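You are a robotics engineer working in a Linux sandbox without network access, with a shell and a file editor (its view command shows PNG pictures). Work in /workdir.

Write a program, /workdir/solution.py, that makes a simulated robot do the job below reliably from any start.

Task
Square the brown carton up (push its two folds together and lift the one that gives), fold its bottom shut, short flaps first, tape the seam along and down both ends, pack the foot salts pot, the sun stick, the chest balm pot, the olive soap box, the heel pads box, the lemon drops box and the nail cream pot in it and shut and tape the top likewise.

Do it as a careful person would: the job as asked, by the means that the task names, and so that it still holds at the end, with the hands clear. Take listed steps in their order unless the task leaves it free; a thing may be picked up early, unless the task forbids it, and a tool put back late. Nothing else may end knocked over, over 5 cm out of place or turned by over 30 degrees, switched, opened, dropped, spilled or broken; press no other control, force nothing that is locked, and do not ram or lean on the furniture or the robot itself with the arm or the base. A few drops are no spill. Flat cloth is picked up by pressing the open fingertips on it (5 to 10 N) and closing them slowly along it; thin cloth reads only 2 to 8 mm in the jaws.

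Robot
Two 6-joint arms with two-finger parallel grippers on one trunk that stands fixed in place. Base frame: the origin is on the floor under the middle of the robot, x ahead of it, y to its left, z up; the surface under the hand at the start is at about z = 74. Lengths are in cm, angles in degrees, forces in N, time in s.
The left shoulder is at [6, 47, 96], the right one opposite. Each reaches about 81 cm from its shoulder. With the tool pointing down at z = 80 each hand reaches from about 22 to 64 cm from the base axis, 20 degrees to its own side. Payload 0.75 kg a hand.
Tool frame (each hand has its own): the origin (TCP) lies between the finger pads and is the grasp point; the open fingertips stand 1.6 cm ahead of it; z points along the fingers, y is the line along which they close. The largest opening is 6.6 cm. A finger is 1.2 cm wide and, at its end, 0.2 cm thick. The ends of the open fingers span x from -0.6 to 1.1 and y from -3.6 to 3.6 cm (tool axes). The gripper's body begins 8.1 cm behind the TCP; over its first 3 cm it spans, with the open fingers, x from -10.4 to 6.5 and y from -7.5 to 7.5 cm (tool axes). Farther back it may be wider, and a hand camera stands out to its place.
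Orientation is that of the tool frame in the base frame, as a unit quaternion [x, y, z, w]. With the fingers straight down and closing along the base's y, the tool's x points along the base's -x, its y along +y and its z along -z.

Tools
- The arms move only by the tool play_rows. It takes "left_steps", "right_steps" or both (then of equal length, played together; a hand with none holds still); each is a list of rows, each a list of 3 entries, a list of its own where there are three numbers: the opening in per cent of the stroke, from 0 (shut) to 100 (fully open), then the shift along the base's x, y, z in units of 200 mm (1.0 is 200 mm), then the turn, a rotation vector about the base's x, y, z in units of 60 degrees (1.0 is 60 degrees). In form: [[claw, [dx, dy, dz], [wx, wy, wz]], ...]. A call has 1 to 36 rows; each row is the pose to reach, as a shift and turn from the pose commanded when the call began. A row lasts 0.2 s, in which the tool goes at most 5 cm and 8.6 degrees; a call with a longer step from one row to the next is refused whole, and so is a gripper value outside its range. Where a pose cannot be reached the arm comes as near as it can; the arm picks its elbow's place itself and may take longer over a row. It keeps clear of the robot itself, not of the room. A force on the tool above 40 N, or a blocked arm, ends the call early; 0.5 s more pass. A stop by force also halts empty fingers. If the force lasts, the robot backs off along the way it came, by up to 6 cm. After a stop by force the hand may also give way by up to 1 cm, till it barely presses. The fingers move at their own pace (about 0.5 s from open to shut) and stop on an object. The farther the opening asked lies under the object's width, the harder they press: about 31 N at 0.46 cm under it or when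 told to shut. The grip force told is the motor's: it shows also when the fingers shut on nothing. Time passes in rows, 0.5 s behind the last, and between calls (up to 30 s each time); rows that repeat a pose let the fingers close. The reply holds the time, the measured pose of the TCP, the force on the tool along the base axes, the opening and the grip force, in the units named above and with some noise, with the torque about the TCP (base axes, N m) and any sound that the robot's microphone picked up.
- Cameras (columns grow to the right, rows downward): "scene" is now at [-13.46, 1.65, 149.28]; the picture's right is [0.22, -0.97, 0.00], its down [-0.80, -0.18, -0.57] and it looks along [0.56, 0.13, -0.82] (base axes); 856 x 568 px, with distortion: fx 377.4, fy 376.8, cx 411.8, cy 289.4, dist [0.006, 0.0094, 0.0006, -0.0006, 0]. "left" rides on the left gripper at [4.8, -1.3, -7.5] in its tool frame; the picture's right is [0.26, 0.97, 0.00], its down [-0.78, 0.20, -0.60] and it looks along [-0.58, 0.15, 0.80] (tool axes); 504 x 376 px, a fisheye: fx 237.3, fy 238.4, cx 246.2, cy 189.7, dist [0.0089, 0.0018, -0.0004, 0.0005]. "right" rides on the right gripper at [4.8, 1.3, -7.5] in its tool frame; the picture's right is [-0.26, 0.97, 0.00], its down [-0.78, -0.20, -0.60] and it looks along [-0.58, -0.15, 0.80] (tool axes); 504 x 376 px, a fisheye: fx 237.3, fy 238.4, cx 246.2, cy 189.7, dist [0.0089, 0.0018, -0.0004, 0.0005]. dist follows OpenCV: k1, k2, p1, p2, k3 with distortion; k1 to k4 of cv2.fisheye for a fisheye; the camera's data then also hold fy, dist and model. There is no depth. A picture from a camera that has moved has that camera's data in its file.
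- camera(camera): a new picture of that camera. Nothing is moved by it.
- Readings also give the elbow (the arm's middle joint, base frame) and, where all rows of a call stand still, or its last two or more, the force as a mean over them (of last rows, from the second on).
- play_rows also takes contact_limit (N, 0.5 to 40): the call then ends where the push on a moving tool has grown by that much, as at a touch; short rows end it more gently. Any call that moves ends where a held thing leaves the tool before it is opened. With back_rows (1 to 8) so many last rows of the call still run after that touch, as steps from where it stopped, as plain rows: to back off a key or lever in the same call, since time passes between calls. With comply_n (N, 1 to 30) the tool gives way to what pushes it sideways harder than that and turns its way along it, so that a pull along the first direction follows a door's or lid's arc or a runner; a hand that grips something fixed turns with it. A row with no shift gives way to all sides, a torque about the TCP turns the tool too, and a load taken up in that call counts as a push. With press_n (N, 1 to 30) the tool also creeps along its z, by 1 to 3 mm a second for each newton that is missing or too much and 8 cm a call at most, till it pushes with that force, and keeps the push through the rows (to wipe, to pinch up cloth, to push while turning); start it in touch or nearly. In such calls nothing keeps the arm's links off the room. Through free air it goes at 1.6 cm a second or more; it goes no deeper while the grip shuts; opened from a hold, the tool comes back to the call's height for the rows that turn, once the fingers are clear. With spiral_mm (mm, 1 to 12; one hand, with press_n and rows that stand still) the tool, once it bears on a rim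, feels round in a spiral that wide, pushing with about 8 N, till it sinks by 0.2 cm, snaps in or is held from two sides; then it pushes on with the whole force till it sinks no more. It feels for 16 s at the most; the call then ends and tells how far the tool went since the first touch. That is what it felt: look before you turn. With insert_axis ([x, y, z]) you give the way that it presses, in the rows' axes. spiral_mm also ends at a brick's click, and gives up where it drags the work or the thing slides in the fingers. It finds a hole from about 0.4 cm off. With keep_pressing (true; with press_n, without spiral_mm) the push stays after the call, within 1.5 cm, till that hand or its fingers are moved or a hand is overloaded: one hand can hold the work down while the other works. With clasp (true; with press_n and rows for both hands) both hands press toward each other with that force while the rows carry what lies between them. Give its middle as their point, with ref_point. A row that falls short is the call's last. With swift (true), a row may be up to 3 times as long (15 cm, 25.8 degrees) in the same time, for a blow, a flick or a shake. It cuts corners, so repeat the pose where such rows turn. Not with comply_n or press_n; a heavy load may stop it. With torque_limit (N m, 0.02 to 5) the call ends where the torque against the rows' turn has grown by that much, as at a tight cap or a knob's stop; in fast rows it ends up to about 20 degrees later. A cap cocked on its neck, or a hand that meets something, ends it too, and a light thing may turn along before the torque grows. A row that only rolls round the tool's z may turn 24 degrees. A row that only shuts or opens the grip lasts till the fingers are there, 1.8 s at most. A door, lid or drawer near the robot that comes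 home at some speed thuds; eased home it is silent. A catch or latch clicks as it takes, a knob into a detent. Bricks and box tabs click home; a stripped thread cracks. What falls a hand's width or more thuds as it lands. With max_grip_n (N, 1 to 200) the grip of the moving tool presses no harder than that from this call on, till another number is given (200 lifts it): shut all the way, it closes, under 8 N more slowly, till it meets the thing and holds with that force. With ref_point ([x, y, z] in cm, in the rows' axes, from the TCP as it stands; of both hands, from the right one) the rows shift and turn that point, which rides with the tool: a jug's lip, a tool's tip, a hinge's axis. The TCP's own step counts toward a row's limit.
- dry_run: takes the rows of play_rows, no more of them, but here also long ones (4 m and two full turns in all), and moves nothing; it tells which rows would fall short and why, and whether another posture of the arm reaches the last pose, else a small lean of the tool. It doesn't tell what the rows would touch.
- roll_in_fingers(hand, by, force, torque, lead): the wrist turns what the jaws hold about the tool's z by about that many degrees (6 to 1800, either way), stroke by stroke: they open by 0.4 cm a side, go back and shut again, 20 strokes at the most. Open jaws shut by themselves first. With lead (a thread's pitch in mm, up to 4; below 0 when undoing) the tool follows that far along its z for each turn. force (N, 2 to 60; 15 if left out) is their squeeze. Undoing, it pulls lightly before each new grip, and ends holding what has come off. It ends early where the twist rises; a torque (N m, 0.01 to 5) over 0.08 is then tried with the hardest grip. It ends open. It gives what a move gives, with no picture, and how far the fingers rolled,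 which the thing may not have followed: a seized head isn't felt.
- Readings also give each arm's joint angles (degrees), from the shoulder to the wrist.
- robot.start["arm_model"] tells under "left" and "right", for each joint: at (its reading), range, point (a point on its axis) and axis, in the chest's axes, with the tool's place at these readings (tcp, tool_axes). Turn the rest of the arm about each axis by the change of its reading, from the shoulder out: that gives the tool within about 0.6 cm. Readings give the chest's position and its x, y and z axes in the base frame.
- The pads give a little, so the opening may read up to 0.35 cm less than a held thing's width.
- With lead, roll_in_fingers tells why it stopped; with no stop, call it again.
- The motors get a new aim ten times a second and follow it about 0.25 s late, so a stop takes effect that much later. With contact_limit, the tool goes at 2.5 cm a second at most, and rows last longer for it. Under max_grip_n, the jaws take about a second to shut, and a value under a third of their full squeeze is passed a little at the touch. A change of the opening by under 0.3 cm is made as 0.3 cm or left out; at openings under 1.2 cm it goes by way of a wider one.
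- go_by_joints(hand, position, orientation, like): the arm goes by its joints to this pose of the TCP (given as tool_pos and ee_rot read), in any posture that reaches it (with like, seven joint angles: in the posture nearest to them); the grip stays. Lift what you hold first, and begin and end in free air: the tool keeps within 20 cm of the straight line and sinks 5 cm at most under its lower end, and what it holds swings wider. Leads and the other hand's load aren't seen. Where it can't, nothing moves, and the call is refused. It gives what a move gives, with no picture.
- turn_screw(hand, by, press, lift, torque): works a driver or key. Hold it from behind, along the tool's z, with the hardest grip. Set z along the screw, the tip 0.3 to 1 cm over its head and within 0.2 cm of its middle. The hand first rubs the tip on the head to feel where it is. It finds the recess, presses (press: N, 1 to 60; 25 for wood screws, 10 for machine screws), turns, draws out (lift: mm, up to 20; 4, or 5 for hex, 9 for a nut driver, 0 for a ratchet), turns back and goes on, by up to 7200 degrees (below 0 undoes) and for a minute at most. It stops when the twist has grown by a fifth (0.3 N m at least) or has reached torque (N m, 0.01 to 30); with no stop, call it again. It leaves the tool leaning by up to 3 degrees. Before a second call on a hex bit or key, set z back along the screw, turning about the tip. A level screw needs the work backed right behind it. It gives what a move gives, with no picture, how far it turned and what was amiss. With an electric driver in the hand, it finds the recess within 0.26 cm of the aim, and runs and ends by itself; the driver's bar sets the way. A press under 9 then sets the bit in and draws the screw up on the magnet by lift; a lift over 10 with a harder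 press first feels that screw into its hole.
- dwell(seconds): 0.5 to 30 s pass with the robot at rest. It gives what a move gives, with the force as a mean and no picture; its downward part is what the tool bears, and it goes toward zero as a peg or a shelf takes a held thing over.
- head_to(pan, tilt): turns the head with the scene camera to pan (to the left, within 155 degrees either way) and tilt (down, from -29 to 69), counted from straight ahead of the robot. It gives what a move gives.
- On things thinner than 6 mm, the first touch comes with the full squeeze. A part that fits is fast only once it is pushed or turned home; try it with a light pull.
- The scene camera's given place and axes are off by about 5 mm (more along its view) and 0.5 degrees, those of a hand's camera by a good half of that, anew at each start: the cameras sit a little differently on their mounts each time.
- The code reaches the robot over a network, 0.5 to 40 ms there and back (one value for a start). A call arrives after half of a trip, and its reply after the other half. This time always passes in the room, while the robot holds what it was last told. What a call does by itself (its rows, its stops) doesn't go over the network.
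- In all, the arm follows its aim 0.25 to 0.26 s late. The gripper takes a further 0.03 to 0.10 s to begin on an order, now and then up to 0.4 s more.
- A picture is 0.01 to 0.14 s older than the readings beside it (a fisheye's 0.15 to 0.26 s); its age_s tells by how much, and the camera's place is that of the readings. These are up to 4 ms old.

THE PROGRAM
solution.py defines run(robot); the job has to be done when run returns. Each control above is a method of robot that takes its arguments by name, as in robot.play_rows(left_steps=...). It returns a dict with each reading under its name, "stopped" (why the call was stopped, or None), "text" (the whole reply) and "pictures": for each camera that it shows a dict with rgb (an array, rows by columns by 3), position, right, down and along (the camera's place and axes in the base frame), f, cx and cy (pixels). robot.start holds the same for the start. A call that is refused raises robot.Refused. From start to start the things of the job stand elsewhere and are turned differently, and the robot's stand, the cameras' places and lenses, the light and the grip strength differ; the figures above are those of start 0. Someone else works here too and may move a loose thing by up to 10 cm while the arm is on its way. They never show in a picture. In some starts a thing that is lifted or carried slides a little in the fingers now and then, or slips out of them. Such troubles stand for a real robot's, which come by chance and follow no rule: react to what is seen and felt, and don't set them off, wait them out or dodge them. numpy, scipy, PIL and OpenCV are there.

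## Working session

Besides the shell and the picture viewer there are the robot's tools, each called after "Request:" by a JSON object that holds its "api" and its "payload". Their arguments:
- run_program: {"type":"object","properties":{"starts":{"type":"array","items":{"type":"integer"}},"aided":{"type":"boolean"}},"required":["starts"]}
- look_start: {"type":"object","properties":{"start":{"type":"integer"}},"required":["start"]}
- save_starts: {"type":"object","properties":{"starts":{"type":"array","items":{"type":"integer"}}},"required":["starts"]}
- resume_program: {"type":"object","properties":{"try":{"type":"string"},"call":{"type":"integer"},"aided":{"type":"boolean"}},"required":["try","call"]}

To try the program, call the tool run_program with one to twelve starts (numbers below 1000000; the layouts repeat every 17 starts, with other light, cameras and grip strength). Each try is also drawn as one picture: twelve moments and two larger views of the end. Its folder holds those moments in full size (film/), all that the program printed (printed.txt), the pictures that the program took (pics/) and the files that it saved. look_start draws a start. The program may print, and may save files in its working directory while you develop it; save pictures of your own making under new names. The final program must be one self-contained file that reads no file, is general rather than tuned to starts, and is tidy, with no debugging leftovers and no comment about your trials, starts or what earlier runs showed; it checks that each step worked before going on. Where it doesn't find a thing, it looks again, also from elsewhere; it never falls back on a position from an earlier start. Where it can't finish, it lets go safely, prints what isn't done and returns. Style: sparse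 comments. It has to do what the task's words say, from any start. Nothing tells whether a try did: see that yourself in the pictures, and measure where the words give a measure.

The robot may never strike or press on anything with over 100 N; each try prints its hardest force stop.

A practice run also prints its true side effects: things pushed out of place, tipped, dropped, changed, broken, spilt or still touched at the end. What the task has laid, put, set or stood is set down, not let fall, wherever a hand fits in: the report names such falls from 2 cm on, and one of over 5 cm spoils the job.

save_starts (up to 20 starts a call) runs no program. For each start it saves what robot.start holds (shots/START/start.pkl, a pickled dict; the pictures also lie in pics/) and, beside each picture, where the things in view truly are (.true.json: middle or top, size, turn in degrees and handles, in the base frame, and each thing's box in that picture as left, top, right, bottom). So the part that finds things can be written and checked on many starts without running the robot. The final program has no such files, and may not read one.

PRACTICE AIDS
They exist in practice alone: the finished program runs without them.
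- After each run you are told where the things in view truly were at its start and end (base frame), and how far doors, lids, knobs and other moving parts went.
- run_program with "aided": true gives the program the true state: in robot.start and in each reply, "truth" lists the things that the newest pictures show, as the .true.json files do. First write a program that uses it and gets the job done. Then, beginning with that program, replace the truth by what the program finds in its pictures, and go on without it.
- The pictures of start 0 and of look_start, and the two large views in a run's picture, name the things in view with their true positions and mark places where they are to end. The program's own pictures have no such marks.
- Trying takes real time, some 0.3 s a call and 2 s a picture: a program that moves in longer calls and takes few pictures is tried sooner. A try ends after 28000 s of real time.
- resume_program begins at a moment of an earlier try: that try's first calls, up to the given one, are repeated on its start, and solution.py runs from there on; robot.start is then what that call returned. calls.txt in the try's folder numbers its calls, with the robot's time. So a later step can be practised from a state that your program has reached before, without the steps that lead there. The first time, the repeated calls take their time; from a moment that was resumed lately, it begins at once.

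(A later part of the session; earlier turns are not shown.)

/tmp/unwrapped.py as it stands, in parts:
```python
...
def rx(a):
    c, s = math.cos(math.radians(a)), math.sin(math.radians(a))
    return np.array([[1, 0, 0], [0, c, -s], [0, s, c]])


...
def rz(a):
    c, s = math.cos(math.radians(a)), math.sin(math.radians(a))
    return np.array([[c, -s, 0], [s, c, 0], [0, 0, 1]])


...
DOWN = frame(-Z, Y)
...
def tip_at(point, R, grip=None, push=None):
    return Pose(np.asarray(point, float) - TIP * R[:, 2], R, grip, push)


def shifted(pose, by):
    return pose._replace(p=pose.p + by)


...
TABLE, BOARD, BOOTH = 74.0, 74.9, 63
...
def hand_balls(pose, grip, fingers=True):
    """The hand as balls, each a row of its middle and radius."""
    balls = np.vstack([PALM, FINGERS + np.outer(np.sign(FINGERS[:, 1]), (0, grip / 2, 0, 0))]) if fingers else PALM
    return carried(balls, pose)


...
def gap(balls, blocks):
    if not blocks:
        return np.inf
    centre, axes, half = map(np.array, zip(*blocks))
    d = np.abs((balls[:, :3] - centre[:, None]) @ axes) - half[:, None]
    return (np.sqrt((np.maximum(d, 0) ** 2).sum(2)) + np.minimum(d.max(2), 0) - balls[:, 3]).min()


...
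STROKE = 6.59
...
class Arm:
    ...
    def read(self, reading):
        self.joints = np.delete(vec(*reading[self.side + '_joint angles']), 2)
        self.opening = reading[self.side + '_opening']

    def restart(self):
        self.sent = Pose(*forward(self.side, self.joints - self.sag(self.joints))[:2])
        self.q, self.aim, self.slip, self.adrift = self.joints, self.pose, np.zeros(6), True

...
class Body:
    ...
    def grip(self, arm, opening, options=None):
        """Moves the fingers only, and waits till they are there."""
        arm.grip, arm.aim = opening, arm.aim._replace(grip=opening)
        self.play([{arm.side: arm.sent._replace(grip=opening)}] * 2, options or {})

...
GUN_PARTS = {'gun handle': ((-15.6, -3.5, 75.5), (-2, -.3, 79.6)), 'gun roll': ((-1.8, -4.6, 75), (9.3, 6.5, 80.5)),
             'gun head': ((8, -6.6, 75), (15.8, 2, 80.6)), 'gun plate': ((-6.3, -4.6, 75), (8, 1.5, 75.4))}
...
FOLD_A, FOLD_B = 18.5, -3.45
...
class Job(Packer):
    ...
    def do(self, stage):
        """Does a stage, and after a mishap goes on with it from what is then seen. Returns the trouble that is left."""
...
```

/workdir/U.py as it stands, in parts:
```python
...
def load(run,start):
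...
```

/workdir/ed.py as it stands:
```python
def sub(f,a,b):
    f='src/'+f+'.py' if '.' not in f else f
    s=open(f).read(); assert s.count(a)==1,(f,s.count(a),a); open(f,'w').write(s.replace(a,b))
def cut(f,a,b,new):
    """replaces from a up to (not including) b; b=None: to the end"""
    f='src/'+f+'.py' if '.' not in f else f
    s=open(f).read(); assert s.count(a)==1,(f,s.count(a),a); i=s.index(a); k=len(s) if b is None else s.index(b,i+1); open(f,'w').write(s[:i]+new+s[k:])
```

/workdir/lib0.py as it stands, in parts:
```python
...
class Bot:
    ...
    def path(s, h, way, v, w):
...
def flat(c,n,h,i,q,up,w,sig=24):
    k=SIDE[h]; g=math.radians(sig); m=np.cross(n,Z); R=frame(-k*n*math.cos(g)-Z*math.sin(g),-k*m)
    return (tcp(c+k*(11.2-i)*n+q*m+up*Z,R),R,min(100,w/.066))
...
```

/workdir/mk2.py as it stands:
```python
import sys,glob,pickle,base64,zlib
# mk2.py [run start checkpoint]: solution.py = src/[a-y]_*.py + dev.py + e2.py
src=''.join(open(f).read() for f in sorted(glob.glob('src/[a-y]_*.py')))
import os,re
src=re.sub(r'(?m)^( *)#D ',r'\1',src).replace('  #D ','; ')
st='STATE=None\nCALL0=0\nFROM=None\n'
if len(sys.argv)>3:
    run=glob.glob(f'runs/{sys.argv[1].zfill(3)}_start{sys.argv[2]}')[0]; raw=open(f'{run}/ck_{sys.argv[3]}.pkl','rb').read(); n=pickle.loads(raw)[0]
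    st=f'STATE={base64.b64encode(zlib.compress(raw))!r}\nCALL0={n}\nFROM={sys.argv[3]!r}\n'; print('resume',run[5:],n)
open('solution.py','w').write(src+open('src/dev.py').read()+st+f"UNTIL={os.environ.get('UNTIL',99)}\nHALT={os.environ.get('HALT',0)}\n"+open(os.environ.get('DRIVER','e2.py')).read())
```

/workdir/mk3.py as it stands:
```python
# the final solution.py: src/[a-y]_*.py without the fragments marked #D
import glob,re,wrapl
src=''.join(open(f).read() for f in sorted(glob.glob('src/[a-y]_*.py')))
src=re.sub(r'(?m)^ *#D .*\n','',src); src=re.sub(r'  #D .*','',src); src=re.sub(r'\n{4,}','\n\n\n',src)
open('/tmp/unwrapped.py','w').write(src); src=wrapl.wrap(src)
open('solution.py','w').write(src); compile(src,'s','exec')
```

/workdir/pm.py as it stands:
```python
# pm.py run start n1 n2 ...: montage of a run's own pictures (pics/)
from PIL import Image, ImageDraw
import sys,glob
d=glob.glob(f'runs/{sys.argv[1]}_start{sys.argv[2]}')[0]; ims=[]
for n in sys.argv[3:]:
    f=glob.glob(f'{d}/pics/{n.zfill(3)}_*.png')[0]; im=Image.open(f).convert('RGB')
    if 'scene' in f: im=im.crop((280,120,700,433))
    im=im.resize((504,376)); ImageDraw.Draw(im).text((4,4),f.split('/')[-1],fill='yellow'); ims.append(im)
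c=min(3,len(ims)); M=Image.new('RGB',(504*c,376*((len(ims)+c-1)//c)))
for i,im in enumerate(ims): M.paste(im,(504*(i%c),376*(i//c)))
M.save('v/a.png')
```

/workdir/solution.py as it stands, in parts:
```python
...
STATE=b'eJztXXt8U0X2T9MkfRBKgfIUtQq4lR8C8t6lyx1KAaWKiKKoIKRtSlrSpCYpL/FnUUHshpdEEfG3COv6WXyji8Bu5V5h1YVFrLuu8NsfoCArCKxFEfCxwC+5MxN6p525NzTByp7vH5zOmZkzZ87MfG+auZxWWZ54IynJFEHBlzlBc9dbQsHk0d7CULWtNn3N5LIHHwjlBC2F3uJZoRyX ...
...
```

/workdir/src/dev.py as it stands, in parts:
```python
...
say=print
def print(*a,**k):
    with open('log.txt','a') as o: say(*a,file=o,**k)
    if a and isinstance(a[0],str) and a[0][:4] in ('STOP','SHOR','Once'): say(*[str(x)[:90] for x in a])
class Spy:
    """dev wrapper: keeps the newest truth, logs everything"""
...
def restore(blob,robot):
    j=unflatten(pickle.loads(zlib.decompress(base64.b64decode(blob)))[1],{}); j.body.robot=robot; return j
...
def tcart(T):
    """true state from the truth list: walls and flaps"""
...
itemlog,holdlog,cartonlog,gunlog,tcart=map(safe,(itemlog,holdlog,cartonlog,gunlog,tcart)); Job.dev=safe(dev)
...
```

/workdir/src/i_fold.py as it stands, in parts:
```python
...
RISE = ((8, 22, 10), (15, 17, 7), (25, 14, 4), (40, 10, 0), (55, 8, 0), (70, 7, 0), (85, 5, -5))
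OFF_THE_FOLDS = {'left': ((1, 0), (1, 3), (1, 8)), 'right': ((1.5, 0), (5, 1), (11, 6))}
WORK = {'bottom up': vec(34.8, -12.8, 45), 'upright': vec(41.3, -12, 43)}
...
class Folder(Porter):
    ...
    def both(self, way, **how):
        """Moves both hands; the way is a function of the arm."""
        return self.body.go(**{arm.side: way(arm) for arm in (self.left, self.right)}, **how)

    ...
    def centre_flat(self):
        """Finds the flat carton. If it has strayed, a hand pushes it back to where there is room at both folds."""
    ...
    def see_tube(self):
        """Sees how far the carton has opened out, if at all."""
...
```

```bash
cd /workdir; cat > e7.py <<'E'
def run(robot):
    global JOB
    robot=Spy(robot); j=restore(STATE,robot); JOB=j; b=j.body
    for a in (j.left,j.right): a.read(robot.start); a.grip=a.opening; a.bias=np.zeros(6); a.restart()
    j.left.grip=.25; j.right.grip=1.15
    F=rz(j.flat[2])
    def show(tag):
        robot.camera(camera='scene'); say(robot.n,tag,tcart(robot.T),b.sounds); b.sounds=[]
    j.both(lambda a: [shifted(a.pose,F@(0,a.sign*o,u)) for o,u in OFF_THE_FOLDS[a.side]],speed=1); show('off')
    b.grip(j.left,STROKE); show('open'); j.see_tube(); show('seen')
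    board=j.board.copy(); j.board=board+(0,11,0); j.centre_flat(); show('left'); j.board=board
    j.centre_flat(); show('centred')
    say(j.do(j.square_up)); show('squared')
    say(j.do(j.stand_up)); show('stood')
E
DRIVER=e7.py python mk2.py 158 70 u238
```

```text
resume 158_start70 238
```

Request:
{"api": "resume_program", "payload": {"try": "158_start70", "call": 238, "aided": true}}

```text
start 70: the program ran to its end; ended at 522 s after 110 calls; force stops 2, the hardest at 40 N; side effects: none; picture: runs/160_start70/film.png
truly, at the start (base frame, cm): foot salts pot middle [58.5, 2.2, 77.9], turned 83.0 degrees; brown carton inside top [33.0, 1.0, 82.7], turned -90.0 degrees; sun stick middle [53.9, -34.2, 78.8], turned -14.0 degrees; chest balm pot middle [51.5, 26.4, 77.0], turned 97.0 degrees; olive soap box middle [30.3, 26.1, 78.6], turned 143.0 degrees; heel pads box middle [57.8, -24.8, 77.2], turned -108.0 degrees; lemon drops box middle [27.2, -32.7, 77.9], turned -98.0 degrees; nail cream pot middle [37.4, 28.8, 77.4], turned -21.0 degrees; brown carton back wall middle [37.5, -14.0, 76.0], turned to 178.0 degrees (shut 90.0, open 0.0); brown carton back bottom flap middle [28.6, -14.0, 76.0], turned to 0.0 degrees (shut 90.0, open 0.0); packing board middle [37.5, -6.5, 74.4], turned -90.0 degrees; brown carton back top flap middle [46.4, -14.0, 76.0], turned to 0.0 degrees (shut 90.0, open 0.0); brown carton left bottom flap middle [29.0, 4.5, 75.7], turned to 0.0 degrees (shut 90.0, open 0.0); brown carton left wall middle [37.5, 4.5, 75.7], turned to 2.0 degrees (shut 90.0, open 0.0); brown carton front bottom flap middle [28.6, 1.0, 75.1], turned to 0.0 degrees (shut 90.0, open 0.0); brown carton left top flap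 middle [46.0, 4.5, 75.7], turned to 0.0 degrees (shut 90.0, open 0.0)
truly, at the end (base frame, cm): brown carton middle [28.3, -16.6, 87.5], turned -45.0 degrees; foot salts pot middle [49.9, 35.9, 78.6], turned 68.0 degrees; brown carton inside top [33.7, -11.2, 92.0], turned -45.0 degrees; sun stick middle [50.9, -57.3, 77.9], turned -89.0 degrees; chest balm pot middle [51.5, 26.4, 77.0], turned 97.0 degrees; olive soap box middle [34.5, 35.4, 78.6], turned 179.0 degrees; heel pads box middle [26.5, -57.6, 77.5], turned 92.0 degrees; lemon drops box middle [42.3, -57.6, 77.0], turned 180.0 degrees; nail cream pot middle [42.2, 35.3, 77.4], turned 114.0 degrees; brown carton right bottom flap middle [42.7, -20.3, 96.0], turned to 0.1 degrees (shut 90.0, open 0.0); brown carton front bottom flap middle [28.3, -16.6, 96.4], turned to 0.3 degrees (shut 90.0, open 0.0); brown carton right wall middle [42.7, -20.3, 87.5], turned to 77.6 degrees (shut 90.0, open 0.0); brown carton left bottom flap middle [26.9, -4.5, 96.0], turned to 0.2 degrees (shut 90.0, open 0.0); brown carton back bottom flap middle [41.2, -8.2, 96.4], turned to 0.4 degrees (shut 90.0, open 0.0); red tape gun middle [39.7, -48.7, 77.8], turned 2.0 degrees; brown carton left wall middle [26.9, -4.5, 87.5], turned to 77.6 degrees (shut 90.0, open 0.0)
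truly, parts that move: brown carton back wall turns from 90 (shut) to 0 (open) degrees: 178 at the start, 45 to 178 on the way, 102.4 at the end; brown carton back bottom flap turns from 90 (shut) to 0 (open) degrees: 0 at the start, -6.9 to 0.5 on the way, 0.4 at the end; brown carton back top flap turns from 90 (shut) to 0 (open) degrees: 0 at the start, 0 to 0.1 on the way, 0.1 at the end; brown carton left bottom flap turns from 90 (shut) to 0 (open) degrees: 0 at the start, 0 to 0.2 on the way, 0.2 at the end; brown carton left wall turns from 90 (shut) to 0 (open) degrees: 2 at the start, 2 to 97.1 on the way, 77.6 at the end; brown carton front bottom flap turns from 90 (shut) to 0 (open) degrees: 0 at the start, 0 to 0.3 on the way, 0.3 at the end; brown carton left top flap turns from 90 (shut) to 0 (open) degrees: 0 at the start, 0 to 0.3 on the way, 0.3 at the end; brown carton right wall turns from 90 (shut) to 0 (open) degrees: 2 at the start, 2 to 135 on the way, 77.6 at the end
240 off a=2 fb=0 lb=0 C[37.7, 2.3, 75.1] y-89.0 t0 []
242 open a=2 fb=0 lb=0 C[37.7, 2.3, 75.1] y-89.0 t0 []
252 seen a=2 fb=0 lb=0 C[37.7, 2.3, 75.1] y-89.0 t0 []
267 left a=2 fb=0 lb=0 C[37.8, 11.9, 75.1] y-89.0 t0 []
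277 centred a=2 bb=0 rb=0 C[37.7, 0.7, 75.1] y-89.0 t0 []
STOP 288 stopped in row 2 (left hand): the force on the tool passed its limit at 40 N (the readings
None
330 squared a=82 bb=0 lb=0 C[36.2, 0.1, 75.1] y-89.0 t0 []
None
348 stood a=78 bb=0 fb=0 lb=0 rb=0 C[28.3, -16.6, 87.5] y-45.0 t90 []
```

```bash
cd /workdir; cat > c96.py <<'E'
from U import *
j,V=load(158,70); F=rz(j.flat[2]); B=[j.body.things[n] for n in GUN_PARTS]
for o,up in ((2,4),(1.8,0),(0,0),(1.5,0),(5,1),(8,3.5),(11,6),(3.5,3),(5,6),(6,9)):
    P=tip_at(F@(0,FOLD_B-15-o-.62,up+.46)+(*j.flat[:2],BOARD),F@rx(36)@DOWN,1.15)
    print(o,up,round(gap(hand_balls(P,1.15),B),1))
E
python c96.py; python - <<'E'
import sys; sys.path.insert(0,'/workdir')
from ed import *
sub('i_fold',"'right': ((1.5, 0), (5, 1), (11, 6))}","'right': ((1.5, 0), (3.5, 3), (6, 9))}")
E
python mk3.py; python unused.py; ls runs/158_start68/pics | grep png | awk -F_ '$1>420 && $1<640' | tr '\n' ' '
```

```text
2 4 3.0
1.8 0 -1.0
0 0 0.5
1.5 0 -0.8
5 1 0.0
8 3.5 0.7
11 6 1.2
3.5 3 2.0
5 6 4.3
6 9 6.4
unused local gun_likeness score 1124
unused local gun_likeness score 1126
unused def run 2806
[(100, 274), (110, 120), (120, 5), (130, 0), (140, 0), (150, 0)]
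421_scene.png 424_left.png 427_right.png 432_scene.png 433_left.png 434_right.png 439_scene.png 442_right.png 445_right.png 461_scene.png 462_left.png 463_right.png 479_scene.png 480_left.png 487_scene.png 488_left.png 496_scene.png 497_right.png 501_scene.png 502_right.png 510_scene.png 523_scene.png 529_scene.png 530_right.png 536_scene.png 537_left.png 538_right.png 539_scene.png 542_left.png 545_right.png 566_scene.png 567_left.png 568_right.png 580_scene.png 581_left.png 582_right.png 596_scene.png 597_left.png 598_right.png 605_left.png 611_left.png 623_right.png 631_right.png 632_scene.png 
```

```bash
cd /workdir; python pm.py 158 68 539 542 545; cp solution.py old/solution_161.py; cp -r src old/src_161
```

```text
(no output)
```

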